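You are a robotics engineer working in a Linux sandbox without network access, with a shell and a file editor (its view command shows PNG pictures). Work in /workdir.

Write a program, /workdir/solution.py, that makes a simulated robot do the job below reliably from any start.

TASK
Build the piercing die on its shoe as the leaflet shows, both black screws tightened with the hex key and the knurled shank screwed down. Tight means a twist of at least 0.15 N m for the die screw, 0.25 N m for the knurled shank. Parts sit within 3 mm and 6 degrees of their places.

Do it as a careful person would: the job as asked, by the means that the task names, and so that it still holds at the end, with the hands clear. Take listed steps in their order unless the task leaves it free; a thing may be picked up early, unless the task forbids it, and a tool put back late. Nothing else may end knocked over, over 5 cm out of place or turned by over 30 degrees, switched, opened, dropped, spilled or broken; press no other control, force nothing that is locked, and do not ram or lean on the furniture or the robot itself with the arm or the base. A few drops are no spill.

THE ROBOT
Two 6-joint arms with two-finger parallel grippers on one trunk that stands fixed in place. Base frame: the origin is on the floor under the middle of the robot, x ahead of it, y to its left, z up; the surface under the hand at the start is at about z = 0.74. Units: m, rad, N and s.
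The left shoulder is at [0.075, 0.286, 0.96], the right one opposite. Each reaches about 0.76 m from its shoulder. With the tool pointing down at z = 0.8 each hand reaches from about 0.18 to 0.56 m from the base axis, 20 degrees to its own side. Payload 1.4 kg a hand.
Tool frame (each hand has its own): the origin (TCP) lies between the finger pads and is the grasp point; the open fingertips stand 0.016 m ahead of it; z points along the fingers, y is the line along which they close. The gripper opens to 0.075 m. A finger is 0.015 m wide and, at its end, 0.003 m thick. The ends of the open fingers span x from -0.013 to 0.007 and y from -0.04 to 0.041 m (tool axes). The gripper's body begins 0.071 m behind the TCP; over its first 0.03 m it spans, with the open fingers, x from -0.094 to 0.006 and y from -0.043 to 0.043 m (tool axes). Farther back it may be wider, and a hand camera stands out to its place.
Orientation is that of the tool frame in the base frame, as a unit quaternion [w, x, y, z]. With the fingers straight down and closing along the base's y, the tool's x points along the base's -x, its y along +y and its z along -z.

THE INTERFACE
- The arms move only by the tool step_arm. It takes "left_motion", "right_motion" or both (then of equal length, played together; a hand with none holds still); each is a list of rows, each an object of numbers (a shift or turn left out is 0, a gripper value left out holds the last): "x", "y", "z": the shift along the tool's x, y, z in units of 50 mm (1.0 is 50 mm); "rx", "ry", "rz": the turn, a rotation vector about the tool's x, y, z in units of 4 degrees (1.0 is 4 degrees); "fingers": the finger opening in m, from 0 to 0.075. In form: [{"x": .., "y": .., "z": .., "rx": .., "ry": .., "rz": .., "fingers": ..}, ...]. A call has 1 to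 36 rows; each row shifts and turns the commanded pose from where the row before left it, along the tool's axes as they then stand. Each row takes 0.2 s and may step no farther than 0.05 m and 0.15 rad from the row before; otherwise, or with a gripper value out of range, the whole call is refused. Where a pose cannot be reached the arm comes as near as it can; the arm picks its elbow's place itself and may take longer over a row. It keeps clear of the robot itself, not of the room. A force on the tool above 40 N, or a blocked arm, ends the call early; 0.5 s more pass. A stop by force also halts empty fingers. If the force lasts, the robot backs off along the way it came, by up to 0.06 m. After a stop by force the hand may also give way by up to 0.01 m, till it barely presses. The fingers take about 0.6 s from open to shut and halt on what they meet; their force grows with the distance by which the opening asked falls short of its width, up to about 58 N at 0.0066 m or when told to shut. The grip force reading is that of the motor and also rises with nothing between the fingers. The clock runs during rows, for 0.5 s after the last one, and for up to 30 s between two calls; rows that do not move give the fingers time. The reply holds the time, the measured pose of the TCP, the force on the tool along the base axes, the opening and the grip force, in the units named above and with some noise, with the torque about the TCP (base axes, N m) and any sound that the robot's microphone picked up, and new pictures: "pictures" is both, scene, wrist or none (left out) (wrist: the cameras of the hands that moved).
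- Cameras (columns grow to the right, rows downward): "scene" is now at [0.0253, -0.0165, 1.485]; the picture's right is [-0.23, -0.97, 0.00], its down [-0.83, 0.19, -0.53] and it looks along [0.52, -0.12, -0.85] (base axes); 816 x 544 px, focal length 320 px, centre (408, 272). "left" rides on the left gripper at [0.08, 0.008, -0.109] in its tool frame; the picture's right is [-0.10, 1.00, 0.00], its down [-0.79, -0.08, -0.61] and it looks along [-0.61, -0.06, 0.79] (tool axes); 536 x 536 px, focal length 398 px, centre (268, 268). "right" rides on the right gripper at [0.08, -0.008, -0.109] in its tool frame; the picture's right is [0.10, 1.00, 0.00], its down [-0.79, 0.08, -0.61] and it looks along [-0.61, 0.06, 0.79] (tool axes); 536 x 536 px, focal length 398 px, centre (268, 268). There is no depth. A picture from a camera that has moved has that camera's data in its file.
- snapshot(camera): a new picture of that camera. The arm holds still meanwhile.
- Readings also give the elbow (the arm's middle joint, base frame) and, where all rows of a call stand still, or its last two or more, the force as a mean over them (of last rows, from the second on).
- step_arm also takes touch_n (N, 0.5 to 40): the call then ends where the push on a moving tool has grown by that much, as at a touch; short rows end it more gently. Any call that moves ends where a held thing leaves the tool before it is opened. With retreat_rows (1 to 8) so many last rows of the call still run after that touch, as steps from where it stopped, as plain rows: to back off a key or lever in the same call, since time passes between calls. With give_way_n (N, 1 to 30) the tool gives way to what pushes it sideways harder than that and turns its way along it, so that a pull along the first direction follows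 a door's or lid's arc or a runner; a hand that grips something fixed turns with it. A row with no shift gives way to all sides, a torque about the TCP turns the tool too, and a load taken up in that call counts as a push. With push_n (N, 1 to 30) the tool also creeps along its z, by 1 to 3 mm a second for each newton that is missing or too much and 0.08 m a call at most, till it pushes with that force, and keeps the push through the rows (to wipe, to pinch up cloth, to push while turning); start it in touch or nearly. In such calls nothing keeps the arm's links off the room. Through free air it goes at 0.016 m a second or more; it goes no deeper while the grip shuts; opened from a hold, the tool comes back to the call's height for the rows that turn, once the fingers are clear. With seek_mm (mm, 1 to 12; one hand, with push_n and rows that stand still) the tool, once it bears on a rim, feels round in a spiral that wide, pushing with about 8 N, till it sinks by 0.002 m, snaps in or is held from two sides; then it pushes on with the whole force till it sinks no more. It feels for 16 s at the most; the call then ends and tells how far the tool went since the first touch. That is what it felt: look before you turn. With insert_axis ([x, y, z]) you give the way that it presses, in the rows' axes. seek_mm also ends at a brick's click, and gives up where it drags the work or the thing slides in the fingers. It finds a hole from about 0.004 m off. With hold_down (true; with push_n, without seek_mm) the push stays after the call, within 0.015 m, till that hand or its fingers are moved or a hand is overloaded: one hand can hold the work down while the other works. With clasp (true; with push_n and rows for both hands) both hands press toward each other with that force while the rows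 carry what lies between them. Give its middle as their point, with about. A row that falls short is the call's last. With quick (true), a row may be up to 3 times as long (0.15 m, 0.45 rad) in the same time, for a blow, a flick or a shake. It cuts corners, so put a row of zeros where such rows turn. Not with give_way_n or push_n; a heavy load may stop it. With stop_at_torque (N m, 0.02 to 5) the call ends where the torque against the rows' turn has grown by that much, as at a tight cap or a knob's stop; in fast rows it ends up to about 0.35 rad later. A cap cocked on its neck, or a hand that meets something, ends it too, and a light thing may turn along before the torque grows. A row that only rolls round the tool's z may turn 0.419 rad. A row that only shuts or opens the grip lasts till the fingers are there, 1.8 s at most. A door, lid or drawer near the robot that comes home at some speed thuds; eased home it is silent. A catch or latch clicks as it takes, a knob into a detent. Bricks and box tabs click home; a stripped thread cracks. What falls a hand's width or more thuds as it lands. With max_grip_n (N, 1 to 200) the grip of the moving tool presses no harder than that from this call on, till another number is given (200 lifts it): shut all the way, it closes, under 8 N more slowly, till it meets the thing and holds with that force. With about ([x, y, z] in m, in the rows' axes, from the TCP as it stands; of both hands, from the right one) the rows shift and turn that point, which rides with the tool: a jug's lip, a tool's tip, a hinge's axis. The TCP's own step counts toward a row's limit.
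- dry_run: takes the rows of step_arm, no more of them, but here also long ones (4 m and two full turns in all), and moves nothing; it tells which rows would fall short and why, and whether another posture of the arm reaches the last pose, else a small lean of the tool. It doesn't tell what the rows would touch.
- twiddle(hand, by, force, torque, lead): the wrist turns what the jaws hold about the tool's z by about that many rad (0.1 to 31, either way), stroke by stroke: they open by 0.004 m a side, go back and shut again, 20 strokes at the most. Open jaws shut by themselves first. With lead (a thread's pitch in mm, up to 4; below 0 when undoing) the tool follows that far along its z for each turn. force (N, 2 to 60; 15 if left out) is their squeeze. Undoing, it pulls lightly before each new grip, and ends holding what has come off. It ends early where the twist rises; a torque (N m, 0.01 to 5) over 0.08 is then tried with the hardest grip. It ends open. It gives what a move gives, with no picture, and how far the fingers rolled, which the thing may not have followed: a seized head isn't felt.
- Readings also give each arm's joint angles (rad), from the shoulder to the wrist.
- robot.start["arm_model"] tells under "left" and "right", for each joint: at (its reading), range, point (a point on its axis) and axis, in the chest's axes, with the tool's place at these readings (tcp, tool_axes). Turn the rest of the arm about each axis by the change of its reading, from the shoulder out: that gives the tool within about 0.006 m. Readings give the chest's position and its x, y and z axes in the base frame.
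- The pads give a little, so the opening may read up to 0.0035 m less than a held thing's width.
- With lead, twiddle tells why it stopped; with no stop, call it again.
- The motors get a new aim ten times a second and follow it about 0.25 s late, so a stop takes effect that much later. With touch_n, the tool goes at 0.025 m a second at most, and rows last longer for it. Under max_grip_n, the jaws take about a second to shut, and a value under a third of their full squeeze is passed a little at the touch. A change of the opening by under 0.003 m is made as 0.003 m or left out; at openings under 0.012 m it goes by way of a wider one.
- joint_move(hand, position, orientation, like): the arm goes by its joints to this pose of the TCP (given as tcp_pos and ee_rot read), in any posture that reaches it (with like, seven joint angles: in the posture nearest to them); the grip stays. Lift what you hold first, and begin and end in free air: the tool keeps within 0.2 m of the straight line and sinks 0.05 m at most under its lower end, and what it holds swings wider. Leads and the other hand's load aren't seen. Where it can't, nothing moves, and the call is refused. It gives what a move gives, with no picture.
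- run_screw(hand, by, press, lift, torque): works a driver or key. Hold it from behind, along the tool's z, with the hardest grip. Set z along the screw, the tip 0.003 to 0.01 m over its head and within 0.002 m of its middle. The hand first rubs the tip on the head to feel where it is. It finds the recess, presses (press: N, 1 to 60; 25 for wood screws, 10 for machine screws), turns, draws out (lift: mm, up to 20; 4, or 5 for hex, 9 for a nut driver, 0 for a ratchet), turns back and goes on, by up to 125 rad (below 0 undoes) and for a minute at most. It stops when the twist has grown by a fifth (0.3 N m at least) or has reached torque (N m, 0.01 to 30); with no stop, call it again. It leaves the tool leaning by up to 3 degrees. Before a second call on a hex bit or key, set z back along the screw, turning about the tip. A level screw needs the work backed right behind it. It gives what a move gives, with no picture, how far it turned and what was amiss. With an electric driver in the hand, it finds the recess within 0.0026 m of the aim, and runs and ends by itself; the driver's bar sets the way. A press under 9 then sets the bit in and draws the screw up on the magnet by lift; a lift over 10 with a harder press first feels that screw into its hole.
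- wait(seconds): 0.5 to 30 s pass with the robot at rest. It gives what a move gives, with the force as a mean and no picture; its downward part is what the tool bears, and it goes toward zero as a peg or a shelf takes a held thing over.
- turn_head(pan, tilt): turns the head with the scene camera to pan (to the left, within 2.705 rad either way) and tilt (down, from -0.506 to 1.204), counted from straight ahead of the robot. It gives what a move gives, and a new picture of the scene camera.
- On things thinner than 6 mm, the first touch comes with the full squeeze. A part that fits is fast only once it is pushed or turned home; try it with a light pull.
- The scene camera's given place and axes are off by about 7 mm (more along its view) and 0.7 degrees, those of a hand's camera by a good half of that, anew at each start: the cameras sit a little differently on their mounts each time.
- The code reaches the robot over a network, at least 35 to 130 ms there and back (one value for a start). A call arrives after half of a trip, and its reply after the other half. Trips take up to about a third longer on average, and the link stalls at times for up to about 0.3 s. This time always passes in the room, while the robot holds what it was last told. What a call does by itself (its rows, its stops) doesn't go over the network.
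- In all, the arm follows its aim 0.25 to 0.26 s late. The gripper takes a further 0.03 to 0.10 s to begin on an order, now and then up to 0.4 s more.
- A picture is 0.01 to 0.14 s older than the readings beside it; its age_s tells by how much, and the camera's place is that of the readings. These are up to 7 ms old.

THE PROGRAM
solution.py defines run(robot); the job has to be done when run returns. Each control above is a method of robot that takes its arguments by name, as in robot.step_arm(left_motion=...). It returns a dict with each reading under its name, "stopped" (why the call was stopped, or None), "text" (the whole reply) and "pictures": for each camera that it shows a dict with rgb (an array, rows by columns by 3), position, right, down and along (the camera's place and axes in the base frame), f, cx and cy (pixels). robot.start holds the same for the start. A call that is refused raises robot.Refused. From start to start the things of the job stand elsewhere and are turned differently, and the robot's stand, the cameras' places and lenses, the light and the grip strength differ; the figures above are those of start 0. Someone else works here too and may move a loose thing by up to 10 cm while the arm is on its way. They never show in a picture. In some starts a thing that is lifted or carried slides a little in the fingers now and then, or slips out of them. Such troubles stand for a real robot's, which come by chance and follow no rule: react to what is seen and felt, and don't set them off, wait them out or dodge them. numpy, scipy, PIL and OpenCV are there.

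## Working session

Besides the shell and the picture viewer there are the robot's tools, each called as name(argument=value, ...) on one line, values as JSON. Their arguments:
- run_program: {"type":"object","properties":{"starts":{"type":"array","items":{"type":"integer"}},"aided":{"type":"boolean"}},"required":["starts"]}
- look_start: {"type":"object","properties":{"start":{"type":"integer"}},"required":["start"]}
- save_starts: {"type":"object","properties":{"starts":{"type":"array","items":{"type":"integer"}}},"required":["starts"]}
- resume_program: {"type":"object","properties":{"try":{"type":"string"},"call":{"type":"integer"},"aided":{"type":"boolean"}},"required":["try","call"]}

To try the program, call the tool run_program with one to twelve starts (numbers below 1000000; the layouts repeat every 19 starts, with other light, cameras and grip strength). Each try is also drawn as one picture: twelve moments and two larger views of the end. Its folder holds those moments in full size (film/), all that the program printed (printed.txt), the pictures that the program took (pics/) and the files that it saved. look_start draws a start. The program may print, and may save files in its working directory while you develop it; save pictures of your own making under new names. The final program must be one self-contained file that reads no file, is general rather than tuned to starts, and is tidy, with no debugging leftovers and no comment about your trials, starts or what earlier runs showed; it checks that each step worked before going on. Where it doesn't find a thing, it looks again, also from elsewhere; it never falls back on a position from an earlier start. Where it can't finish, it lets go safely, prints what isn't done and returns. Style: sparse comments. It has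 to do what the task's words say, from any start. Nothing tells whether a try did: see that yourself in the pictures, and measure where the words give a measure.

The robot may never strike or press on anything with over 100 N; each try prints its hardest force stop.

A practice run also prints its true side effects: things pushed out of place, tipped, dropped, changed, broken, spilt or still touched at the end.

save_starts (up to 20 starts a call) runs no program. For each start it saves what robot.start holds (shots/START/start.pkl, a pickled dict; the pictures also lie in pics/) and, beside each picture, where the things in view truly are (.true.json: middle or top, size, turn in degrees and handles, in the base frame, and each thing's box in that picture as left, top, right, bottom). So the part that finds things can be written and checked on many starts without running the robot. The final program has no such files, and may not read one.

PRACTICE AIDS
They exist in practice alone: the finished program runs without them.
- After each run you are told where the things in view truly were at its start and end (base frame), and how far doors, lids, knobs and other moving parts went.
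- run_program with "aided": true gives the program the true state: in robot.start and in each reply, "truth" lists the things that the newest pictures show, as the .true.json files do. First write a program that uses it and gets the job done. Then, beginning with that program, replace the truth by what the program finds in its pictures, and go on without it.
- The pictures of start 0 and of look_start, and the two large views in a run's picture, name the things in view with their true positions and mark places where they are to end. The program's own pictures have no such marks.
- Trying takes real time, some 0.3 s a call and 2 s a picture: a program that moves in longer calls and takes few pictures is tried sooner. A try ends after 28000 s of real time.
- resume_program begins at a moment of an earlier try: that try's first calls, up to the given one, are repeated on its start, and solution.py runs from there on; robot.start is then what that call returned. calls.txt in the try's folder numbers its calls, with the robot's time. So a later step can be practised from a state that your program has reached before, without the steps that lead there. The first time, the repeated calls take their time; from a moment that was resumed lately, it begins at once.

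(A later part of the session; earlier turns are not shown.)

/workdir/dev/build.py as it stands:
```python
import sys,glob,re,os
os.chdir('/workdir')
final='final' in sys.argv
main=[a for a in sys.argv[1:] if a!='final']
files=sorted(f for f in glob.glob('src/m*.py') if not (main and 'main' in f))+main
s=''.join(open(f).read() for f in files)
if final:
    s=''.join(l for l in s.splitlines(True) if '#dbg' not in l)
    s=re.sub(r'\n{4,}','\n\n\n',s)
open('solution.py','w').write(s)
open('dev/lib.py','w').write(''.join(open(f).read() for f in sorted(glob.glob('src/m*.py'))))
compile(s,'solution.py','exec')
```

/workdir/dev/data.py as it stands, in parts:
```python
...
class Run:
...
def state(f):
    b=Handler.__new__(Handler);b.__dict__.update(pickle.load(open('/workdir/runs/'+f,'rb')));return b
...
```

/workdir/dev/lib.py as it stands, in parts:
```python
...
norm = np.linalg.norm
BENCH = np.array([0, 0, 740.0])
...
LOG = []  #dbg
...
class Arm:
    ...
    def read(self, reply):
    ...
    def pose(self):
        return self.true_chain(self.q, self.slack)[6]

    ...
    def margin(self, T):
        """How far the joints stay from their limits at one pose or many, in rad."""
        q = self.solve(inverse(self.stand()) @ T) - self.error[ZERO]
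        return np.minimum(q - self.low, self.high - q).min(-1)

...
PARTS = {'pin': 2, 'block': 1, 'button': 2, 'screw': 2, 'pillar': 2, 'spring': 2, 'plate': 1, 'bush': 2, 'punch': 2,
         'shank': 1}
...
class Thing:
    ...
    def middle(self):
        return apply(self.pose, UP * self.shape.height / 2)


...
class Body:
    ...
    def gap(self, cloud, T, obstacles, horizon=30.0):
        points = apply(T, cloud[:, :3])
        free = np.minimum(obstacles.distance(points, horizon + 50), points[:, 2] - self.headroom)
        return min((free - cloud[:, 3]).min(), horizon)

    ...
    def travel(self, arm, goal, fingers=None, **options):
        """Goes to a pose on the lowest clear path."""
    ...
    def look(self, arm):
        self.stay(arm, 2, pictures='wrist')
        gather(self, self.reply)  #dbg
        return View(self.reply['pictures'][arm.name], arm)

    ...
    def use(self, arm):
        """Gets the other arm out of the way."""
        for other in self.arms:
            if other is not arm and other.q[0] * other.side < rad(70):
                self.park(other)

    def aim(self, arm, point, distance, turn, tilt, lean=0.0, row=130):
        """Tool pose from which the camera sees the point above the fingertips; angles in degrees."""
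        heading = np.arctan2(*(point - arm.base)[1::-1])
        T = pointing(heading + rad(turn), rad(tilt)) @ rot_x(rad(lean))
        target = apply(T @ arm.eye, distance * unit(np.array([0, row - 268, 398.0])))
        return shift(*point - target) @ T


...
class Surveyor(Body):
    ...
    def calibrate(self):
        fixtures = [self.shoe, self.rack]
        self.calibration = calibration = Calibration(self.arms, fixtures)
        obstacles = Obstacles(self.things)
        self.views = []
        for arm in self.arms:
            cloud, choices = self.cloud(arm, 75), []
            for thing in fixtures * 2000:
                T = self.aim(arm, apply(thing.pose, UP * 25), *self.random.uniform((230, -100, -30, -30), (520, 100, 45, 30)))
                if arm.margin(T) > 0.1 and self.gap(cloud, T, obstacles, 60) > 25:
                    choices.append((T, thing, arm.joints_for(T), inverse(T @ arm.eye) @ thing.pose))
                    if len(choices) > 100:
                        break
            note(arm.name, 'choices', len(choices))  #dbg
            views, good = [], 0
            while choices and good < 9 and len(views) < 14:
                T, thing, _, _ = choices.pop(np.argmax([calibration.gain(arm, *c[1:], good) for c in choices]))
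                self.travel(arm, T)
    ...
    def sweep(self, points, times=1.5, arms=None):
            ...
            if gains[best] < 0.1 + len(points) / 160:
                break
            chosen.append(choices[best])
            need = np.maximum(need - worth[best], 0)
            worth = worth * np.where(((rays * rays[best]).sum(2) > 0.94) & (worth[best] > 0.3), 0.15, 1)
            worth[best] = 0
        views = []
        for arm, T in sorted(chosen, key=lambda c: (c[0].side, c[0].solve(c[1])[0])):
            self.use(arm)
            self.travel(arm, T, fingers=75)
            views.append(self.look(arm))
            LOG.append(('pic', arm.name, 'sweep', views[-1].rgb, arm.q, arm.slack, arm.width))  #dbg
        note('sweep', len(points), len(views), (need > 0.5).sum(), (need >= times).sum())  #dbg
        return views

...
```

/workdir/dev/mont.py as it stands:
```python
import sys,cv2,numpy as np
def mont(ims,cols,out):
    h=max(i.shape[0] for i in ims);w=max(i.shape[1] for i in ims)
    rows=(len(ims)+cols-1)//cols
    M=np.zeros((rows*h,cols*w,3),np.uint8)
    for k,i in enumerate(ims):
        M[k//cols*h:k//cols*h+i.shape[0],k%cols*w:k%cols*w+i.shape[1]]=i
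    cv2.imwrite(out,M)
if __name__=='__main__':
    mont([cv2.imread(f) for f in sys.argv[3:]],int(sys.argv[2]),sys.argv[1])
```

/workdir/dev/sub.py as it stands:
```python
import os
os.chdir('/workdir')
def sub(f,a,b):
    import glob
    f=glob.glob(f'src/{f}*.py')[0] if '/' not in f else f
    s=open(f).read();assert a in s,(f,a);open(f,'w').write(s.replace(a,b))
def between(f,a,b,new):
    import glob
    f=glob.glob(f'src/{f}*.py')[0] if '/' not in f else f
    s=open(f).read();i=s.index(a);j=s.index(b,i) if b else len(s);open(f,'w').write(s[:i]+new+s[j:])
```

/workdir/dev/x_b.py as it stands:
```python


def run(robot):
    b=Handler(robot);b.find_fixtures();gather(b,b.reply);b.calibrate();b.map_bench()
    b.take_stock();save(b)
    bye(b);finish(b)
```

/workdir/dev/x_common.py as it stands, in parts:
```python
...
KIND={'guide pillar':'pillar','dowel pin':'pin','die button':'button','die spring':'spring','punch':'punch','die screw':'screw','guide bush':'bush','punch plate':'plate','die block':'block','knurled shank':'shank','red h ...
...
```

run_program(starts=[0,2,3,4,5,6,7,8,9], aided=true)

```text
start 0: the program ran to its end; ended at 251 s after 115 calls; force stops 0; side effects: none; picture: runs/024_start0/film.png
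truly, at the start (base frame, m): guide pillar middle [0.543, 0.17, 0.801], turned -90.0 degrees; dowel pin middle [0.351, 0.018, 0.757], turned 85.0 degrees; die button middle [0.639, 0.057, 0.752], turned 127.0 degrees; die spring middle [0.608, -0.252, 0.765], turned 170.0 degrees; guide bush middle [0.384, -0.483, 0.753], turned 12.0 degrees; punch middle [0.46, -0.041, 0.764], turned 135.0 degrees; guide pillar middle [0.543, 0.12, 0.801], turned -90.0 degrees; dowel pin middle [0.64, -0.068, 0.757], turned 45.0 degrees; die button middle [0.355, 0.138, 0.752], turned -172.0 degrees; die spring middle [0.368, -0.235, 0.765], turned -133.0 degrees; guide bush middle [0.41, -0.542, 0.753], turned 16.0 degrees; punch middle [0.495, 0.293, 0.764], turned -67.0 degrees; die block middle [0.561, -0.335, 0.748], turned -111.0 degrees; punch plate middle [0.39, -0.366, 0.749], turned 92.0 degrees; die screw middle [0.377, 0.073, 0.745], turned -111.0 degrees; die screw middle [0.359, -0.143, 0.745], turned -143.0 degrees
truly, at the end (base frame, m): guide pillar middle [0.543, 0.17, 0.801], turned -90.0 degrees; die button middle [0.639, 0.057, 0.752], turned 127.0 degrees; guide pillar middle [0.543, 0.12, 0.801], turned -90.0 degrees; die button middle [0.355, 0.138, 0.752], turned -172.0 degrees; guide bush middle [0.41, -0.542, 0.753], turned 16.0 degrees; punch middle [0.495, 0.293, 0.764], turned -67.0 degrees; die screw middle [0.377, 0.073, 0.745], turned -111.0 degrees

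start 2: the program crashed; ended at 65 s after 26 calls; force stops 0; side effects: none; picture: runs/024_start2/film.png
truly, at the start (base frame, m): guide pillar middle [0.393, 0.32, 0.801], turned -90.0 degrees; dowel pin middle [0.231, 0.273, 0.757], turned 53.0 degrees; die button middle [0.361, 0.134, 0.749], turned 57.0 degrees; die spring middle [0.341, -0.324, 0.765], turned -91.0 degrees; guide bush middle [0.2, -0.126, 0.753], turned 93.0 degrees; punch middle [0.542, 0.072, 0.764], turned -108.0 degrees; guide pillar middle [0.393, 0.27, 0.801], turned -90.0 degrees; dowel pin middle [0.272, -0.043, 0.757], turned 32.0 degrees; die button middle [0.365, 0.4, 0.752], turned 60.0 degrees; die spring middle [0.524, -0.286, 0.765], turned -66.0 degrees; guide bush middle [0.49, -0.11, 0.753], turned 75.0 degrees; punch middle [0.415, 0.008, 0.764], turned -28.0 degrees; die block middle [0.395, -0.191, 0.748], turned -29.0 degrees; punch plate middle [0.331, -0.423, 0.749], turned -174.0 degrees; die screw middle [0.237, -0.057, 0.745], turned -50.0 degrees; die screw middle [0.496, 0.273, 0.745], turned -112.0 degrees
truly, at the end (base frame, m): guide pillar middle [0.393, 0.32, 0.801], turned -90.0 degrees; dowel pin middle [0.231, 0.273, 0.757], turned 53.0 degrees; die button middle [0.361, 0.134, 0.749], turned 57.0 degrees; guide bush middle [0.2, -0.126, 0.753], turned 93.0 degrees; punch middle [0.542, 0.072, 0.764], turned -108.0 degrees; guide pillar middle [0.393, 0.27, 0.801], turned -90.0 degrees; dowel pin middle [0.272, -0.043, 0.757], turned 32.0 degrees; die button middle [0.365, 0.4, 0.752], turned 60.0 degrees; guide bush middle [0.49, -0.11, 0.753], turned 75.0 degrees; punch middle [0.415, 0.008, 0.764], turned -28.0 degrees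; die block middle [0.395, -0.191, 0.748], turned -29.0 degrees; die screw middle [0.237, -0.057, 0.745], turned -50.0 degrees; die screw middle [0.496, 0.273, 0.745], turned -112.0 degrees; knurled shank middle [0.247, 0.439, 0.759], turned -4.0 degrees; leaflet middle [0.686, 0.005, 0.873], turned -86.0 degrees
Traceback (most recent call last):
  File "solution.py", line 1655, in run
    b=Handler(robot);b.find_fixtures();gather(b,b.reply);b.calibrate();b.map_bench()
                                                         ~~~~~~~~~~~^^
  File "solution.py", line 1214, in calibrate
    self.travel(arm, T)
    ~~~~~~~~~~~^^^^^^^^
  File "solution.py", line 1113, in travel
    raise Trouble('no clear path')
lib.Trouble: no clear path

start 3: the program ran to its end; ended at 267 s after 114 calls; force stops 0; side effects: none; picture: runs/024_start3/film.png
truly, at the start (base frame, m): guide pillar middle [0.443, 0.22, 0.801], turned -90.0 degrees; dowel pin middle [0.214, -0.033, 0.757], turned 19.0 degrees; die button middle [0.27, 0.173, 0.752], turned 64.0 degrees; die spring middle [0.275, -0.344, 0.765], turned 85.0 degrees; guide bush middle [0.586, -0.533, 0.753], turned -84.0 degrees; punch middle [0.564, -0.084, 0.764], turned 45.0 degrees; guide pillar middle [0.443, 0.17, 0.801], turned -90.0 degrees; dowel pin middle [0.381, 0.31, 0.757], turned 160.0 degrees; die button middle [0.482, -0.001, 0.752], turned -92.0 degrees; die spring middle [0.339, -0.284, 0.765], turned -128.0 degrees; guide bush middle [0.527, -0.191, 0.753], turned -89.0 degrees; punch middle [0.564, -0.021, 0.764], turned 122.0 degrees; die block middle [0.297, -0.119, 0.748], turned 11.0 degrees; punch plate middle [0.38, -0.488, 0.749], turned 91.0 degrees; die screw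 middle [0.441, 0.336, 0.745], turned 40.0 degrees; die screw middle [0.516, -0.066, 0.745], turned -145.0 degrees
truly, at the end (base frame, m): guide pillar middle [0.443, 0.22, 0.801], turned -90.0 degrees; guide pillar middle [0.443, 0.17, 0.801], turned -90.0 degrees; punch plate middle [0.38, -0.488, 0.749], turned 91.0 degrees

start 4: the program ran to its end; ended at 259 s after 117 calls; force stops 0; side effects: none; picture: runs/024_start4/film.png
truly, at the start (base frame, m): guide pillar middle [0.493, 0.22, 0.801], turned -90.0 degrees; dowel pin middle [0.36, 0.018, 0.757], turned 19.0 degrees; die button middle [0.666, 0.149, 0.752], turned -165.0 degrees; die spring middle [0.569, -0.287, 0.765], turned 66.0 degrees; punch middle [0.314, -0.094, 0.764], turned -107.0 degrees; guide pillar middle [0.493, 0.17, 0.801], turned -90.0 degrees; dowel pin middle [0.577, 0.118, 0.757], turned -4.0 degrees; die button middle [0.272, -0.011, 0.752], turned 10.0 degrees; die spring middle [0.627, -0.001, 0.765], turned -157.0 degrees; punch middle [0.547, -0.051, 0.764], turned 103.0 degrees; die block middle [0.393, -0.288, 0.748], turned 119.0 degrees; punch plate middle [0.405, -0.465, 0.749], turned -74.0 degrees; die screw middle [0.342, -0.04, 0.745], turned 161.0 degrees; die screw middle [0.533, 0.017, 0.745], turned 152.0 degrees; knurled shank middle [0.304, -0.141, 0.759], turned 68.0 degrees
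truly, at the end (base frame, m): guide pillar middle [0.493, 0.22, 0.801], turned -90.0 degrees; die button middle [0.666, 0.149, 0.752], turned -165.0 degrees; guide pillar middle [0.493, 0.17, 0.801], turned -90.0 degrees

start 5: the program crashed; ended at 80 s after 31 calls; force stops 0; side effects: none; picture: runs/024_start5/film.png
truly, at the start (base frame, m): guide pillar middle [0.443, 0.22, 0.801], turned -90.0 degrees; dowel pin middle [0.268, -0.089, 0.757], turned 175.0 degrees; die button middle [0.256, 0.218, 0.752], turned 31.0 degrees; die spring middle [0.432, -0.527, 0.765], turned -177.0 degrees; guide bush middle [0.504, -0.3, 0.753], turned -120.0 degrees; punch middle [0.506, 0.082, 0.764], turned -141.0 degrees; guide pillar middle [0.443, 0.17, 0.801], turned -90.0 degrees; dowel pin middle [0.328, -0.005, 0.757], turned -52.0 degrees; die button middle [0.292, -0.011, 0.752], turned 174.0 degrees; die spring middle [0.284, -0.247, 0.765], turned -157.0 degrees; guide bush middle [0.357, -0.277, 0.753], turned -104.0 degrees; punch middle [0.605, 0.206, 0.764], turned 135.0 degrees; die block middle [0.488, -0.389, 0.748], turned 161.0 degrees; punch plate middle [0.327, -0.341, 0.749], turned -3.0 degrees; die screw middle [0.511, 0.158, 0.745], turned -147.0 degrees; die screw middle [0.52, 0.02, 0.745], turned -23.0 degrees
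truly, at the end (base frame, m): guide pillar middle [0.443, 0.22, 0.801], turned -90.0 degrees; dowel pin middle [0.268, -0.089, 0.757], turned 175.0 degrees; die button middle [0.256, 0.218, 0.752], turned 31.0 degrees; die spring middle [0.432, -0.527, 0.765], turned -177.0 degrees; guide bush middle [0.504, -0.3, 0.753], turned -120.0 degrees; punch middle [0.506, 0.082, 0.764], turned -141.0 degrees; guide pillar middle [0.443, 0.17, 0.801], turned -90.0 degrees; dowel pin middle [0.328, -0.005, 0.757], turned -52.0 degrees; die button middle [0.292, -0.011, 0.752], turned 174.0 degrees; die spring middle [0.284, -0.247, 0.765], turned -157.0 degrees; guide bush middle [0.357, -0.277, 0.753], turned -104.0 degrees; punch middle [0.605, 0.206, 0.764], turned 135.0 degrees; die block middle [0.488, -0.389, 0.748], turned 161.0 degrees; punch plate middle [0.327, -0.341, 0.749], turned -3.0 degrees; die screw middle [0.511, 0.158, 0.745], turned -147.0 degrees; die screw middle [0.52, 0.02, 0.745], turned -23.0 degrees
Traceback (most recent call last):
  File "solution.py", line 1655, in run
    b=Handler(robot);b.find_fixtures();gather(b,b.reply);b.calibrate();b.map_bench()
                                                         ~~~~~~~~~~~^^
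  File "solution.py", line 1214, in calibrate
    self.travel(arm, T)
    ~~~~~~~~~~~^^^^^^^^
  File "solution.py", line 1113, in travel
    raise Trouble('no clear path')
lib.Trouble: no clear path

start 6: the program ran to its end; ended at 233 s after 107 calls; force stops 0; side effects: none; picture: runs/024_start6/film.png
truly, at the start (base frame, m): dowel pin middle [0.603, 0.152, 0.757], turned 38.0 degrees; die button middle [0.339, 0.273, 0.752], turned -14.0 degrees; die spring middle [0.474, -0.258, 0.765], turned -132.0 degrees; guide bush middle [0.628, -0.336, 0.753], turned 16.0 degrees; punch middle [0.405, 0.367, 0.764], turned -26.0 degrees; guide pillar middle [0.543, 0.22, 0.801], turned -90.0 degrees; dowel pin middle [0.429, 0.021, 0.757], turned 0.0 degrees; die button middle [0.73, 0.241, 0.752], turned 157.0 degrees; die spring middle [0.609, -0.072, 0.765], turned -179.0 degrees; guide bush middle [0.415, -0.262, 0.753], turned 161.0 degrees; punch middle [0.541, -0.199, 0.764], turned 98.0 degrees; die block middle [0.629, 0.056, 0.748], turned -148.0 degrees; punch plate middle [0.466, -0.541, 0.749], turned -8.0 degrees; die screw middle [0.334, 0.219, 0.745], turned -16.0 degrees; die screw middle [0.346, 0.116, 0.745], turned 129.0 degrees; knurled shank middle [0.434, 0.142, 0.781], turned -146.0 degrees
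truly, at the end (base frame, m): guide pillar middle [0.543, 0.27, 0.801], turned -90.0 degrees; punch middle [0.405, 0.367, 0.764], turned -26.0 degrees; guide pillar middle [0.543, 0.22, 0.801], turned -90.0 degrees; punch plate middle [0.466, -0.541, 0.749], turned -8.0 degrees

start 7: the program ran to its end; ended at 266 s after 119 calls; force stops 0; side effects: none; picture: runs/024_start7/film.png
truly, at the start (base frame, m): guide pillar middle [0.493, 0.22, 0.801], turned -90.0 degrees; dowel pin middle [0.679, 0.254, 0.757], turned 27.0 degrees; die button middle [0.355, -0.011, 0.752], turned 60.0 degrees; die spring middle [0.543, -0.247, 0.765], turned 82.0 degrees; guide bush middle [0.648, -0.454, 0.753], turned 148.0 degrees; punch middle [0.592, 0.055, 0.764], turned 88.0 degrees; guide pillar middle [0.493, 0.17, 0.801], turned -90.0 degrees; dowel pin middle [0.675, 0.124, 0.757], turned -64.0 degrees; die button middle [0.302, -0.008, 0.752], turned -31.0 degrees; guide bush middle [0.474, -0.432, 0.753], turned 7.0 degrees; punch middle [0.55, -0.174, 0.764], turned 139.0 degrees; die block middle [0.322, -0.142, 0.748], turned -55.0 degrees; punch plate middle [0.342, -0.385, 0.749], turned -119.0 degrees; die screw middle [0.315, 0.245, 0.745], turned -135.0 degrees; die screw middle [0.555, 0.019, 0.745], turned 98.0 degrees; knurled shank middle [0.509, 0.326, 0.759], turned -160.0 degrees
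truly, at the end (base frame, m): dowel pin middle [0.679, 0.254, 0.757], turned 27.0 degrees; punch plate middle [0.342, -0.385, 0.749], turned -119.0 degrees; die screw middle [0.315, 0.245, 0.745], turned -135.0 degrees; knurled shank middle [0.509, 0.326, 0.759], turned -160.0 degrees

start 8: the program ran to its end; ended at 257 s after 109 calls; force stops 0; side effects: none; picture: runs/024_start8/film.png
truly, at the start (base frame, m): guide pillar middle [0.493, 0.32, 0.801], turned -90.0 degrees; dowel pin middle [0.578, 0.172, 0.757], turned -164.0 degrees; die button middle [0.311, 0.144, 0.752], turned 121.0 degrees; die spring middle [0.607, -0.239, 0.765], turned 77.0 degrees; guide bush middle [0.518, -0.176, 0.753], turned -167.0 degrees; dowel pin middle [0.329, 0.372, 0.757], turned 111.0 degrees; die button middle [0.54, 0.021, 0.752], turned 141.0 degrees; die spring middle [0.589, -0.068, 0.765], turned 34.0 degrees; guide bush middle [0.616, -0.126, 0.753], turned 105.0 degrees; punch middle [0.446, -0.161, 0.764], turned 142.0 degrees; die block middle [0.349, -0.155, 0.748], turned 166.0 degrees; punch plate middle [0.458, -0.31, 0.749], turned 104.0 degrees; die screw middle [0.285, 0.324, 0.745], turned -95.0 degrees; die screw middle [0.286, 0.267, 0.745], turned 93.0 degrees; knurled shank middle [0.612, 0.056, 0.759], turned -55.0 degrees; red hex key middle [0.568, -0.39, 0.805], turned -90.0 degrees
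truly, at the end (base frame, m):

start 9: the program ran to its end; ended at 277 s after 125 calls; force stops 0; side effects: none; picture: runs/024_start9/film.png
truly, at the start (base frame, m): guide pillar middle [0.543, 0.27, 0.801], turned -90.0 degrees; dowel pin middle [0.374, 0.264, 0.757], turned -3.0 degrees; die button middle [0.644, 0.185, 0.752], turned -153.0 degrees; die spring middle [0.403, -0.169, 0.765], turned -81.0 degrees; guide bush middle [0.622, -0.156, 0.753], turned 146.0 degrees; punch middle [0.447, -0.055, 0.764], turned -115.0 degrees; guide pillar middle [0.543, 0.22, 0.801], turned -90.0 degrees; dowel pin middle [0.435, 0.019, 0.757], turned 126.0 degrees; die spring middle [0.568, -0.197, 0.765], turned 87.0 degrees; guide bush middle [0.36, -0.431, 0.753], turned -146.0 degrees; punch middle [0.623, -0.08, 0.764], turned 107.0 degrees; die block middle [0.604, -0.339, 0.748], turned -143.0 degrees; punch plate middle [0.379, -0.271, 0.749], turned 11.0 degrees; die screw middle [0.557, 0.079, 0.745], turned 174.0 degrees; die screw middle [0.36, 0.341, 0.745], turned -32.0 degrees; knurled shank middle [0.319, -0.039, 0.759], turned 80.0 degrees
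truly, at the end (base frame, m): guide pillar middle [0.543, 0.27, 0.801], turned -90.0 degrees; dowel pin middle [0.374, 0.264, 0.757], turned -3.0 degrees; die button middle [0.644, 0.185, 0.752], turned -153.0 degrees; guide bush middle [0.622, -0.156, 0.753], turned 146.0 degrees; guide pillar middle [0.543, 0.22, 0.801], turned -90.0 degrees; die button middle [0.582, 0.346, 0.752], turned -170.0 degrees; punch middle [0.623, -0.08, 0.764], turned 107.0 degrees; die screw middle [0.557, 0.079, 0.745], turned 174.0 degrees; die screw middle [0.36, 0.341, 0.745], turned -32.0 degrees; knurled shank middle [0.319, -0.039, 0.759], turned 80.0 degrees
```

```bash
cd /workdir && tail -4 runs/024_start2/notes.txt; tail -4 runs/024_start5/notes.txt; grep -h tight runs/024*/notes.txt | head -20; for s in 0 3 4 6 7 8 9; do echo == $s; grep -E "^key|^stand|^resid" runs/024_start$s/notes.txt; grep -c "  part" runs/024_start$s/notes.txt; done
```

```text
right choices 101
  sight right shoe 60 219 0.95 [ 27.81 -31.76  -6.73  -2.3   -1.77   0.48]
  sight right shoe 19 201 0.99 [ 2.06 -1.57  1.4  -0.93 -0.11  0.17]
  tight path -27.44 right [320.83 -30.38 192.67] [  95.8  -151.15  234.33] -9.44
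  sight right shoe 34 196 0.9 [-2.23  7.16 -1.56  0.25  0.24  0.12]
  sight right shoe 37 211 0.96 [ 3.5   0.54 -0.29  0.43 -0.48 -0.07]
  sight right shoe 25 219 0.69 [-0.82 -4.38  1.19  0.19 -0.67 -0.  ]
  tight path -18.34 right [ 129.89 -131.91  232.56] [391.86  43.52 232.75] -0.34
  tight path -27.44 right [320.83 -30.38 192.67] [  95.8  -151.15  234.33] -9.44
  tight path -5.05 right [ 128.5  -140.98  232.77] [459.45 -36.76 196.4 ] 12.95
  tight path -18.34 right [ 129.89 -131.91  232.56] [391.86  43.52 232.75] -0.34
== 0
resid [0.42 0.46 0.42 0.13 0.11 0.06 2.78] [array([ 507.67, -162.64,   89.96]), array([489.69, 116.71,  89.85])]
key 1.72 4.82 0.4 [-5.  4.  0.] [ 616.86 -543.49    3.6 ] 90.99
stand 2.09 5.0 0.42 [-3.   1.5  0. ] [ 614.6  -543.21   -0.64] 90.44
17
== 3
resid [0.2  0.42 0.24 0.11 0.1  0.07 1.31] [array([ 411.02, -107.38,   90.51]), array([390.92, 172.88,  90.43])]
key 1.81 4.0 0.48 [-4.5  8.   0. ] [ 522.88 -486.38    2.76] 90.54
stand 2.02 4.0 0.29 [-2.  0.  0.] [ 520.66 -485.44   -1.11] 90.96
17
== 4
resid [0.34 0.4  0.6  0.15 0.1  0.05 1.52] [array([ 460.72, -105.2 ,   91.  ]), array([436.52, 174.65,  90.98])]
key 1.85 4.41 0.61 [-2.5  3.   0. ] [ 578.12 -484.55    4.31] 91.58
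stand 2.09 5.0 0.49 [-1.5  0.5  0. ] [ 577.65 -483.89   -1.3 ] 91.26
17
== 6
resid [0.42 0.15 0.32 0.16 0.14 0.09 1.35] [array([503.  , -65.99,  89.46]), array([486.68, 214.03,  89.43])]
key 1.78 4.94 0.47 [-7.5  7.   0. ] [ 609.63 -447.71    2.86] 89.8
stand 2.09 4.89 0.46 [-4.  1.  0.] [ 608.23 -447.54   -2.21] 89.14
17
== 7
resid [0.47 0.44 0.59 0.19 0.2  0.05 2.68] [array([ 451.05, -116.18,   89.34]), array([436.1 , 164.16,  89.26])]
key 1.83 4.22 0.43 [-3.5 -2.5  0. ] [ 557.48 -499.44    4.14] 90.8
stand 2.01 4.58 0.43 [-2.  0.  0.] [ 555.54 -498.91   -1.47] 90.15
17
== 8
resid [0.37 0.31 0.37 0.11 0.09 0.04 1.69] [array([459.87,   3.26,  92.46]), array([429.21, 281.5 ,  92.28])]
key 1.68 5.0 0.55 [-2.  8.  0.] [ 587.41 -369.9     3.8 ] 92.15
stand 2.06 4.61 0.4 [-1.5 -0.5  0. ] [ 587.34 -369.75   -1.53] 92.24
17
== 9
resid [0.42 0.38 0.49 0.17 0.1  0.12 2.03] [array([502.64, -57.29,  90.66]), array([481.21, 221.67,  90.49])]
key 1.83 4.92 0.48 [-3.5  7.5  0. ] [ 617.76 -435.49    4.82] 91.4
stand 2.1 5.0 0.49 [-1.   0.5  0. ] [ 616.76 -435.41    0.46] 90.83
17
```

```bash
cd /workdir && PYTHONPATH=dev python - <<'E'
from sub import *
sub('m6','''if arm.margin(T) > 0.1 and self.gap(cloud, T, obstacles, 60) > 25:''','''if T[0, 3] > 200 and arm.margin(T) > 0.1 and self.gap(cloud, T, obstacles, 60) > 25:''')
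sub('m6','''                self.travel(arm, T)
                views.append(self.look(arm))
                LOG''','''                if not self.visit(arm, T):
                    continue
                views.append(self.look(arm))
                LOG''')
sub('m6','''            self.use(arm)
            self.travel(arm, T, fingers=75)
            views.append(self.look(arm))
            LOG.append(('pic', arm.name, 'sweep', views[-1].rgb, arm.q, arm.slack, arm.width))  #dbg
''','''            if self.visit(arm, T):
                views.append(self.look(arm))
                LOG.append(('pic', arm.name, 'sweep', views[-1].rgb, arm.q, arm.slack, arm.width))  #dbg
''')
sub('m5','''    def aim(self''','''    def visit(self, arm, goal):
        """Takes an empty hand to a pose if there is a clear path."""
        self.use(arm)
        try:
            self.travel(arm, goal, fingers=75)
        except Trouble:
            return False
        return True

    def aim(self''')
E
python dev/build.py dev/x_common.py dev/x_b.py
```

```text
(no output)
```

run_program(starts=[2,5,10,11,12,13,14,15,16,17,18], aided=true)

```text
start 2: the program ran to its end; ended at 275 s after 119 calls; force stops 0; side effects: none; picture: runs/025_start2/film.png
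truly, at the start (base frame, m): guide pillar middle [0.393, 0.32, 0.801], turned -90.0 degrees; dowel pin middle [0.231, 0.273, 0.757], turned 53.0 degrees; die button middle [0.361, 0.134, 0.749], turned 57.0 degrees; die spring middle [0.341, -0.324, 0.765], turned -91.0 degrees; guide bush middle [0.2, -0.126, 0.753], turned 93.0 degrees; punch middle [0.542, 0.072, 0.764], turned -108.0 degrees; guide pillar middle [0.393, 0.27, 0.801], turned -90.0 degrees; dowel pin middle [0.272, -0.043, 0.757], turned 32.0 degrees; die button middle [0.365, 0.4, 0.752], turned 60.0 degrees; die spring middle [0.524, -0.286, 0.765], turned -66.0 degrees; guide bush middle [0.49, -0.11, 0.753], turned 75.0 degrees; punch middle [0.415, 0.008, 0.764], turned -28.0 degrees; die block middle [0.395, -0.191, 0.748], turned -29.0 degrees; punch plate middle [0.331, -0.423, 0.749], turned -174.0 degrees; die screw middle [0.237, -0.057, 0.745], turned -50.0 degrees; die screw middle [0.496, 0.273, 0.745], turned -112.0 degrees
truly, at the end (base frame, m): guide pillar middle [0.393, 0.32, 0.801], turned -90.0 degrees; punch middle [0.542, 0.072, 0.764], turned -108.0 degrees; guide pillar middle [0.393, 0.27, 0.801], turned -90.0 degrees; die button middle [0.365, 0.4, 0.752], turned 60.0 degrees; punch plate middle [0.331, -0.423, 0.749], turned -174.0 degrees; die screw middle [0.496, 0.273, 0.745], turned -112.0 degrees

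start 5: the program ran to its end; ended at 287 s after 119 calls; force stops 0; side effects: none; picture: runs/025_start5/film.png
truly, at the start (base frame, m): guide pillar middle [0.443, 0.22, 0.801], turned -90.0 degrees; dowel pin middle [0.268, -0.089, 0.757], turned 175.0 degrees; die button middle [0.256, 0.218, 0.752], turned 31.0 degrees; die spring middle [0.432, -0.527, 0.765], turned -177.0 degrees; guide bush middle [0.504, -0.3, 0.753], turned -120.0 degrees; punch middle [0.506, 0.082, 0.764], turned -141.0 degrees; guide pillar middle [0.443, 0.17, 0.801], turned -90.0 degrees; dowel pin middle [0.328, -0.005, 0.757], turned -52.0 degrees; die button middle [0.292, -0.011, 0.752], turned 174.0 degrees; die spring middle [0.284, -0.247, 0.765], turned -157.0 degrees; guide bush middle [0.357, -0.277, 0.753], turned -104.0 degrees; punch middle [0.605, 0.206, 0.764], turned 135.0 degrees; die block middle [0.488, -0.389, 0.748], turned 161.0 degrees; punch plate middle [0.327, -0.341, 0.749], turned -3.0 degrees; die screw middle [0.511, 0.158, 0.745], turned -147.0 degrees; die screw middle [0.52, 0.02, 0.745], turned -23.0 degrees
truly, at the end (base frame, m):

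start 10: the program ran to its end; ended at 243 s after 111 calls; force stops 0; side effects: none; picture: runs/025_start10/film.png
truly, at the start (base frame, m): guide pillar middle [0.543, 0.22, 0.801], turned -90.0 degrees; dowel pin middle [0.587, -0.014, 0.757], turned -38.0 degrees; die button middle [0.43, -0.002, 0.752], turned 83.0 degrees; guide bush middle [0.374, -0.194, 0.753], turned -37.0 degrees; punch middle [0.368, -0.016, 0.764], turned 57.0 degrees; guide pillar middle [0.543, 0.17, 0.801], turned -90.0 degrees; dowel pin middle [0.521, 0.28, 0.745], turned 91.0 degrees; die button middle [0.406, -0.114, 0.752], turned 1.0 degrees; die spring middle [0.428, -0.058, 0.765], turned 76.0 degrees; punch middle [0.556, 0.062, 0.764], turned 72.0 degrees; die block middle [0.523, -0.293, 0.748], turned -118.0 degrees; punch plate middle [0.394, -0.373, 0.749], turned 59.0 degrees; die screw middle [0.684, 0.146, 0.745], turned -37.0 degrees; knurled shank middle [0.631, 0.066, 0.759], turned 138.0 degrees; red hex key middle [0.618, -0.49, 0.805], turned -90.0 degrees
truly, at the end (base frame, m):

start 11: the program ran to its end; ended at 242 s after 119 calls; force stops 0; side effects: none; picture: runs/025_start11/film.png
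truly, at the start (base frame, m): guide pillar middle [0.493, 0.02, 0.801], turned -90.0 degrees; dowel pin middle [0.47, -0.145, 0.745], turned 91.0 degrees; die button middle [0.592, -0.228, 0.752], turned -157.0 degrees; die spring middle [0.593, -0.31, 0.765], turned -51.0 degrees; guide bush middle [0.563, -0.41, 0.753], turned 141.0 degrees; punch middle [0.268, -0.14, 0.764], turned -49.0 degrees; guide pillar middle [0.493, -0.03, 0.801], turned -90.0 degrees; dowel pin middle [0.273, 0.0, 0.757], turned 141.0 degrees; die button middle [0.393, -0.187, 0.752], turned 148.0 degrees; die spring middle [0.37, -0.68, 0.765], turned -109.0 degrees; guide bush middle [0.343, -0.433, 0.753], turned -73.0 degrees; punch middle [0.297, -0.04, 0.764], turned 120.0 degrees; die block middle [0.564, -0.508, 0.748], turned 109.0 degrees; punch plate middle [0.391, -0.557, 0.749], turned 34.0 degrees; die screw middle [0.33, -0.109, 0.745], turned -119.0 degrees; die screw middle [0.548, -0.164, 0.745], turned 70.0 degrees
truly, at the end (base frame, m): die spring middle [0.37, -0.68, 0.765], turned -109.0 degrees; punch plate middle [0.391, -0.557, 0.749], turned 34.0 degrees

start 12: the program ran to its end; ended at 261 s after 117 calls; force stops 0; side effects: none; picture: runs/025_start12/film.png
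truly, at the start (base frame, m): guide pillar middle [0.543, 0.27, 0.801], turned -90.0 degrees; dowel pin middle [0.369, 0.284, 0.757], turned 172.0 degrees; die button middle [0.412, 0.364, 0.752], turned 144.0 degrees; guide bush middle [0.677, -0.346, 0.753], turned 128.0 degrees; punch middle [0.627, 0.233, 0.764], turned -68.0 degrees; guide pillar middle [0.543, 0.22, 0.801], turned -90.0 degrees; dowel pin middle [0.614, 0.283, 0.757], turned 108.0 degrees; die button middle [0.371, -0.137, 0.752], turned 150.0 degrees; die spring middle [0.392, -0.313, 0.765], turned -86.0 degrees; punch middle [0.352, -0.037, 0.764], turned -54.0 degrees; die block middle [0.453, -0.449, 0.748], turned 5.0 degrees; punch plate middle [0.502, -0.255, 0.749], turned 0.0 degrees; die screw middle [0.336, 0.058, 0.745], turned 155.0 degrees; die screw middle [0.633, 0.038, 0.745], turned -33.0 degrees; knurled shank middle [0.61, -0.05, 0.759], turned 85.0 degrees; red hex key middle [0.618, -0.44, 0.805], turned -90.0 degrees
truly, at the end (base frame, m): guide pillar middle [0.543, 0.27, 0.801], turned -90.0 degrees; dowel pin middle [0.369, 0.284, 0.757], turned 172.0 degrees; die button middle [0.412, 0.364, 0.752], turned 144.0 degrees; punch middle [0.627, 0.233, 0.764], turned -68.0 degrees; guide pillar middle [0.543, 0.22, 0.801], turned -90.0 degrees; dowel pin middle [0.614, 0.283, 0.757], turned 108.0 degrees

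start 13: the program ran to its end; ended at 260 s after 127 calls; force stops 0; side effects: none; picture: runs/025_start13/film.png
truly, at the start (base frame, m): guide pillar middle [0.543, 0.37, 0.801], turned -90.0 degrees; dowel pin middle [0.65, 0.235, 0.757], turned 108.0 degrees; die button middle [0.631, 0.06, 0.752], turned -134.0 degrees; die spring middle [0.399, -0.391, 0.765], turned -151.0 degrees; guide bush middle [0.613, -0.055, 0.753], turned -33.0 degrees; punch middle [0.408, 0.469, 0.764], turned 22.0 degrees; guide pillar middle [0.543, 0.32, 0.801], turned -90.0 degrees; dowel pin middle [0.473, 0.464, 0.757], turned -170.0 degrees; die button middle [0.352, 0.273, 0.752], turned -38.0 degrees; die spring middle [0.399, -0.07, 0.765], turned -2.0 degrees; guide bush middle [0.512, -0.21, 0.753], turned -127.0 degrees; punch middle [0.627, 0.446, 0.764], turned -30.0 degrees; die block middle [0.608, -0.148, 0.748], turned -24.0 degrees; punch plate middle [0.406, -0.187, 0.749], turned 58.0 degrees; die screw middle [0.328, 0.063, 0.745], turned -149.0 degrees; die screw middle [0.576, 0.16, 0.745], turned -127.0 degrees
truly, at the end (base frame, m): die button middle [0.631, 0.06, 0.752], turned -134.0 degrees; punch middle [0.408, 0.469, 0.764], turned 22.0 degrees; guide pillar middle [0.543, 0.32, 0.801], turned -90.0 degrees; dowel pin middle [0.473, 0.464, 0.757], turned -170.0 degrees; punch middle [0.627, 0.446, 0.764], turned -30.0 degrees; die screw middle [0.576, 0.16, 0.745], turned -127.0 degrees; knurled shank middle [0.456, 0.188, 0.758], turned 45.0 degrees

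start 14: the program ran to its end; ended at 275 s after 119 calls; force stops 0; side effects: none; picture: runs/025_start14/film.png
truly, at the start (base frame, m): guide pillar middle [0.443, 0.17, 0.801], turned -90.0 degrees; dowel pin middle [0.547, 0.174, 0.757], turned 177.0 degrees; die button middle [0.258, 0.131, 0.752], turned 148.0 degrees; die spring middle [0.34, -0.191, 0.765], turned -119.0 degrees; guide bush middle [0.466, -0.301, 0.753], turned 22.0 degrees; punch middle [0.571, -0.11, 0.764], turned 5.0 degrees; guide pillar middle [0.443, 0.12, 0.801], turned -90.0 degrees; dowel pin middle [0.504, 0.14, 0.757], turned 178.0 degrees; die button middle [0.52, -0.074, 0.752], turned 7.0 degrees; guide bush middle [0.622, -0.425, 0.753], turned 47.0 degrees; punch middle [0.463, -0.207, 0.764], turned 54.0 degrees; die block middle [0.439, -0.429, 0.748], turned -80.0 degrees; punch plate middle [0.28, -0.313, 0.749], turned -83.0 degrees; die screw middle [0.302, -0.113, 0.745], turned -164.0 degrees; die screw middle [0.572, -0.029, 0.745], turned 126.0 degrees; knurled shank middle [0.287, -0.052, 0.759], turned -122.0 degrees
truly, at the end (base frame, m):

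start 15: the program ran to its end; ended at 251 s after 121 calls; force stops 0; side effects: none; picture: runs/025_start15/film.png
truly, at the start (base frame, m): guide pillar middle [0.543, 0.27, 0.801], turned -90.0 degrees; dowel pin middle [0.371, 0.314, 0.757], turned 158.0 degrees; die button middle [0.404, 0.007, 0.752], turned 119.0 degrees; die spring middle [0.631, -0.034, 0.765], turned -179.0 degrees; guide bush middle [0.424, -0.252, 0.753], turned -18.0 degrees; punch middle [0.343, -0.008, 0.764], turned -137.0 degrees; guide pillar middle [0.543, 0.22, 0.801], turned -90.0 degrees; dowel pin middle [0.527, 0.084, 0.757], turned 80.0 degrees; die button middle [0.623, 0.106, 0.752], turned -47.0 degrees; guide bush middle [0.429, -0.449, 0.753], turned 80.0 degrees; punch middle [0.644, -0.139, 0.764], turned -98.0 degrees; die block middle [0.633, -0.287, 0.748], turned -122.0 degrees; punch plate middle [0.346, -0.195, 0.749], turned 101.0 degrees; die screw middle [0.458, 0.35, 0.745], turned 125.0 degrees; die screw middle [0.362, 0.263, 0.745], turned -179.0 degrees; knurled shank middle [0.618, -0.072, 0.758], turned -79.0 degrees
truly, at the end (base frame, m): guide pillar middle [0.543, 0.27, 0.801], turned -90.0 degrees; die spring middle [0.631, -0.034, 0.765], turned -179.0 degrees; guide pillar middle [0.543, 0.22, 0.801], turned -90.0 degrees; dowel pin middle [0.527, 0.084, 0.757], turned 80.0 degrees; die button middle [0.623, 0.106, 0.752], turned -47.0 degrees; punch middle [0.644, -0.139, 0.764], turned -98.0 degrees; die block middle [0.633, -0.287, 0.748], turned -122.0 degrees; die screw middle [0.458, 0.35, 0.745], turned 125.0 degrees; knurled shank middle [0.618, -0.072, 0.758], turned -79.0 degrees

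start 16: the program ran to its end; ended at 259 s after 115 calls; force stops 0; side effects: none; picture: runs/025_start16/film.png
truly, at the start (base frame, m): guide pillar middle [0.393, 0.52, 0.801], turned -90.0 degrees; dowel pin middle [0.289, 0.346, 0.757], turned 101.0 degrees; die button middle [0.442, 0.257, 0.752], turned 6.0 degrees; die spring middle [0.498, 0.075, 0.765], turned -119.0 degrees; guide bush middle [0.407, -0.101, 0.753], turned -162.0 degrees; punch middle [0.506, 0.312, 0.764], turned 8.0 degrees; guide pillar middle [0.393, 0.47, 0.801], turned -90.0 degrees; die spring middle [0.34, -0.136, 0.765], turned 28.0 degrees; guide bush middle [0.402, -0.034, 0.753], turned -63.0 degrees; die block middle [0.481, 0.16, 0.748], turned 54.0 degrees; punch plate middle [0.246, 0.025, 0.749], turned -158.0 degrees; die screw middle [0.511, 0.491, 0.745], turned 150.0 degrees; die screw middle [0.415, 0.356, 0.745], turned -21.0 degrees; knurled shank middle [0.213, 0.401, 0.759], turned 79.0 degrees; red hex key middle [0.468, -0.19, 0.805], turned -90.0 degrees; leaflet middle [0.664, 0.273, 0.873], turned -94.0 degrees
truly, at the end (base frame, m): guide pillar middle [0.393, 0.52, 0.801], turned -90.0 degrees; die button middle [0.442, 0.257, 0.752], turned 6.0 degrees; punch middle [0.506, 0.312, 0.764], turned 8.0 degrees; guide pillar middle [0.393, 0.47, 0.801], turned -90.0 degrees; dowel pin middle [0.199, 0.597, 0.757], turned -177.0 degrees; die button middle [0.247, 0.655, 0.752], turned 79.0 degrees; die screw middle [0.511, 0.491, 0.745], turned 150.0 degrees; die screw middle [0.415, 0.356, 0.745], turned -21.0 degrees; knurled shank middle [0.213, 0.401, 0.759], turned 79.0 degrees

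start 17: the program ran to its end; ended at 261 s after 114 calls; force stops 0; side effects: none; picture: runs/025_start17/film.png
truly, at the start (base frame, m): guide pillar middle [0.443, 0.32, 0.801], turned -90.0 degrees; dowel pin middle [0.485, 0.111, 0.757], turned -111.0 degrees; die button middle [0.286, 0.103, 0.752], turned -28.0 degrees; die spring middle [0.463, -0.236, 0.765], turned 155.0 degrees; guide bush middle [0.48, -0.152, 0.753], turned -156.0 degrees; punch middle [0.516, 0.076, 0.764], turned -36.0 degrees; guide pillar middle [0.443, 0.27, 0.801], turned -90.0 degrees; dowel pin middle [0.497, 0.407, 0.757], turned 25.0 degrees; die button middle [0.498, -0.104, 0.752], turned 169.0 degrees; die spring middle [0.352, -0.351, 0.765], turned 60.0 degrees; guide bush middle [0.6, -0.342, 0.753], turned 10.0 degrees; die block middle [0.296, 0.037, 0.748], turned 175.0 degrees; punch plate middle [0.288, -0.123, 0.749], turned -88.0 degrees; die screw middle [0.22, 0.09, 0.745], turned -163.0 degrees; die screw middle [0.336, 0.109, 0.745], turned -66.0 degrees; knurled shank middle [0.334, 0.496, 0.759], turned 122.0 degrees
truly, at the end (base frame, m): dowel pin middle [0.497, 0.407, 0.757], turned 25.0 degrees; knurled shank middle [0.334, 0.496, 0.759], turned 122.0 degrees

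start 18: the program ran to its end; ended at 270 s after 114 calls; force stops 0; side effects: none; picture: runs/025_start18/film.png
truly, at the start (base frame, m): dowel pin middle [0.396, -0.004, 0.757], turned 12.0 degrees; die button middle [0.303, -0.122, 0.752], turned -85.0 degrees; die spring middle [0.534, -0.398, 0.765], turned -158.0 degrees; guide bush middle [0.455, -0.292, 0.753], turned 52.0 degrees; punch middle [0.576, 0.289, 0.764], turned 38.0 degrees; guide pillar middle [0.493, 0.17, 0.801], turned -90.0 degrees; dowel pin middle [0.377, -0.047, 0.757], turned 161.0 degrees; die button middle [0.571, 0.059, 0.752], turned 93.0 degrees; die spring middle [0.365, -0.19, 0.765], turned -118.0 degrees; guide bush middle [0.577, -0.279, 0.753], turned -179.0 degrees; punch middle [0.354, -0.128, 0.764], turned 166.0 degrees; die block middle [0.569, -0.175, 0.748], turned 116.0 degrees; punch plate middle [0.353, -0.496, 0.749], turned -130.0 degrees; die screw middle [0.286, 0.223, 0.745], turned -125.0 degrees; die screw middle [0.377, 0.063, 0.745], turned 3.0 degrees; knurled shank middle [0.571, -0.008, 0.759], turned 133.0 degrees
truly, at the end (base frame, m): guide pillar middle [0.493, 0.22, 0.801], turned -90.0 degrees; punch middle [0.576, 0.289, 0.764], turned 38.0 degrees; guide pillar middle [0.493, 0.17, 0.801], turned -90.0 degrees; die button middle [0.571, 0.059, 0.752], turned 93.0 degrees; die block middle [0.569, -0.175, 0.748], turned 116.0 degrees; punch plate middle [0.353, -0.496, 0.749], turned -130.0 degrees; die screw middle [0.286, 0.223, 0.745], turned -125.0 degrees; knurled shank middle [0.571, -0.008, 0.759], turned 133.0 degrees
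```

```bash
cd /workdir
cat >> dev/data.py <<'E'
def layout_dir(n): return '019_start1' if n==1 else f'024_start{n}' if n in(0,3,4,6,7,8,9) else f'025_start{n}'
def layout(n): return state(layout_dir(n)+'/'+sorted(glob.glob(f'/workdir/runs/{layout_dir(n)}/state*.pkl'))[0].split('/')[-1])
exec('KIND='+open('/workdir/dev/x_common.py').read().split('KIND=')[1].split('def finish')[0])
E
cat > dev/k1.py <<'E'
from data import *
for n in range(19):
    b=layout(n);r=Run(layout_dir(n))
    F=[t for t in b.things if t.kind in PARTS]
    TT=[(KIND[t['name']],np.array(t['centre'])*1e3-BENCH,t['tilt']) for t in r.truth]
    A=[(f.middle,min((t[1] for t in TT if t[0]==f.kind),key=lambda p:norm(p-f.middle),default=f.middle+999)) for f in F]
    A=np.array([a for a in A if norm(a[0]-a[1])<50]);M,_=cv2.estimateAffinePartial2D(A[:,0,:2].copy(),A[:,1,:2].copy(),method=cv2.LMEDS)
    o=[]
    for f in F:
        p=M@np.r_[f.middle[:2],1];c=min((t for t in TT if t[0]==f.kind),key=lambda t:norm(t[1][:2]-p),default=None)
        e=norm(c[1][:2]-p) if c else 999;tl=np.degrees(np.arccos(f.pose[2,2]))
        if e>3.5 or abs(c[2]-tl)>6: o.append(f'{f.kind} e{e:.0f} t{tl:.0f}/{c and c[2]} {p.round()}')
    R=[round(norm(b.shoe.pose[:2,3]-a.base[:2])) for a in b.arms]
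    k=b.key.pose[:2,3]-b.arms[1].base[:2]
    print(n,len(F),'shoe',b.shoe.pose[:2,3].round(),R,'key',b.key.pose[:2,3].round(),round(norm(k)),round(np.degrees(np.arctan2(k[1],k[0]))),o)
E
cd dev && export OMP_NUM_THREADS=1 OPENBLAS_NUM_THREADS=1 && python k1.py
```

```text
0 17 shoe [ 508. -163.] [644, 468] key [ 617. -543.] 608 -24 ['shank e999 t108/None [364. -55.]']
Traceback (most recent call last):
  File "/workdir/dev/k1.py", line 7, in <module>
    A=np.array([a for a in A if norm(a[0]-a[1])<50]);M,_=cv2.estimateAffinePartial2D(A[:,0,:2].copy(),A[:,1,:2].copy(),method=cv2.LMEDS)
                                                                                     ~^^^^^^^^
IndexError: too many indices for array: array is 1-dimensional, but 3 were indexed
```

```bash
cd /workdir/dev && export OMP_NUM_THREADS=1 OPENBLAS_NUM_THREADS=1 && sed -i 's/    A=\[(f.middle,min/    TT=TT or [(f.kind,f.middle,np.degrees(np.arccos(f.pose[2,2]))) for f in F]\n    A=[(f.middle,min/' k1.py && python k1.py; for d in ../runs/024_start{0,3,4,6,7,8,9} ../runs/025*; do echo $d $(grep "  part" $d/notes.txt | awk '{n=NF; if ($(n-2)<0.9 || $n<2) print $2,$(n-2),$n ";"}'); done
```

```text
0 17 shoe [ 508. -163.] [644, 468] key [ 617. -543.] 608 -24 ['shank e999 t108/None [364. -55.]']
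1 17 shoe [ 448. -114.] [568, 430] key [ 557. -494.] 534 -21 []
2 17 shoe [341. -13.] [421, 402] key [ 453. -393.] 404 -13 ['shank e999 t108/None [248. 440.]', 'punch e683 t87/0 [ 813. -555.]']
3 17 shoe [ 411. -107.] [538, 400] key [ 523. -486.] 499 -22 ['shank e999 t108/None [548. 228.]']
4 17 shoe [ 461. -105.] [570, 446] key [ 578. -485.] 550 -20 ['shank e999 t108/None [ 304. -141.]', 'spring e4 t0/0 [630.  -2.]']
5 17 shoe [ 406. -106.] [533, 397] key [ 520. -484.] 496 -22 ['shank e999 t108/None [533. -90.]']
6 17 shoe [503. -66.] [575, 501] key [ 610. -448.] 569 -15 ['shank e999 t0/None [434. 141.]', 'bush e4 t0/0 [ 624. -336.]']
7 17 shoe [ 451. -116.] [571, 432] key [ 557. -499.] 536 -22 ['shank e999 t108/None [511. 327.]']
8 17 shoe [460.   3.] [498, 502] key [ 587. -370.] 532 -8 ['shank e999 t108/None [611.  56.]']
9 17 shoe [503. -57.] [569, 505] key [ 618. -435.] 574 -14 ['shank e999 t108/None [318. -41.]']
10 15 shoe [ 509. -109.] [607, 488] key [ 619. -489.] 590 -19 []
11 16 shoe [ 454. -319.] [734, 394] key [ 555. -702.] 638 -39 ['shank e999 t108/None [ 347. -362.]']
12 16 shoe [502. -79.] [583, 494] key [ 596. -464.] 560 -17 ['shank e999 t108/None [607. -50.]', 'bush e8 t0/0 [ 670. -349.]', 'button e471 t180/0 [ 693. -481.]']
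13 17 shoe [519.  39.] [528, 570] key [ 628. -342.] 569 -4 ['shank e999 t108/None [456. 187.]']
14 17 shoe [ 418. -145.] [571, 390] key [ 544. -521.] 531 -25 ['punch e346 t0/0 [ 185. -413.]']
15 17 shoe [498. -54.] [563, 502] key [ 615. -431.] 570 -13 ['shank e999 t108/None [617. -71.]']
16 17 shoe [351. 199.] [308, 578] key [ 473. -177.] 431 17 ['plate e4 t0/0 [250.  26.]', 'shank e988 t108/108 [ 821. -379.]', 'pillar e832 t90/0 [ 161. -329.]', 'screw e203 t180/81 [216. 397.]', 'punch e315 t0/0 [134. 414.]', 'punch e576 t87/0 [ 155. -145.]', 'pin e556 t0/0 [ 159. -195.]', 'pin e517 t0/0 [ 160. -155.]']
17 17 shoe [409.   1.] [460, 461] key [ 533. -374.] 479 -9 ['shank e999 t108/None [334. 496.]']
18 17 shoe [ 459. -107.] [570, 443] key [ 572. -488.] 546 -20 ['shank e999 t108/None [569.  -7.]']
../runs/024_start0
../runs/024_start3
../runs/024_start4
../runs/024_start6
../runs/024_start7
../runs/024_start8
../runs/024_start9 pillar 0.63 6.41;
../runs/025_start10
../runs/025_start11
../runs/025_start12 pillar 0.84 5.99; screw 0.78 7.93;
../runs/025_start13
../runs/025_start14 punch 2.14 0.93; pillar 0.83 5.31; pillar 0.76 5.92;
../runs/025_start15 pillar 0.45 6.51;
../runs/025_start16 shank 2.2 1.01; pillar 2.0 0.83; punch 2.25 0.85; punch 1.12 0.91; pin 1.13 0.75;
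../runs/025_start17
../runs/025_start18
../runs/025_start2 punch 1.58 1.37;
../runs/025_start5
```

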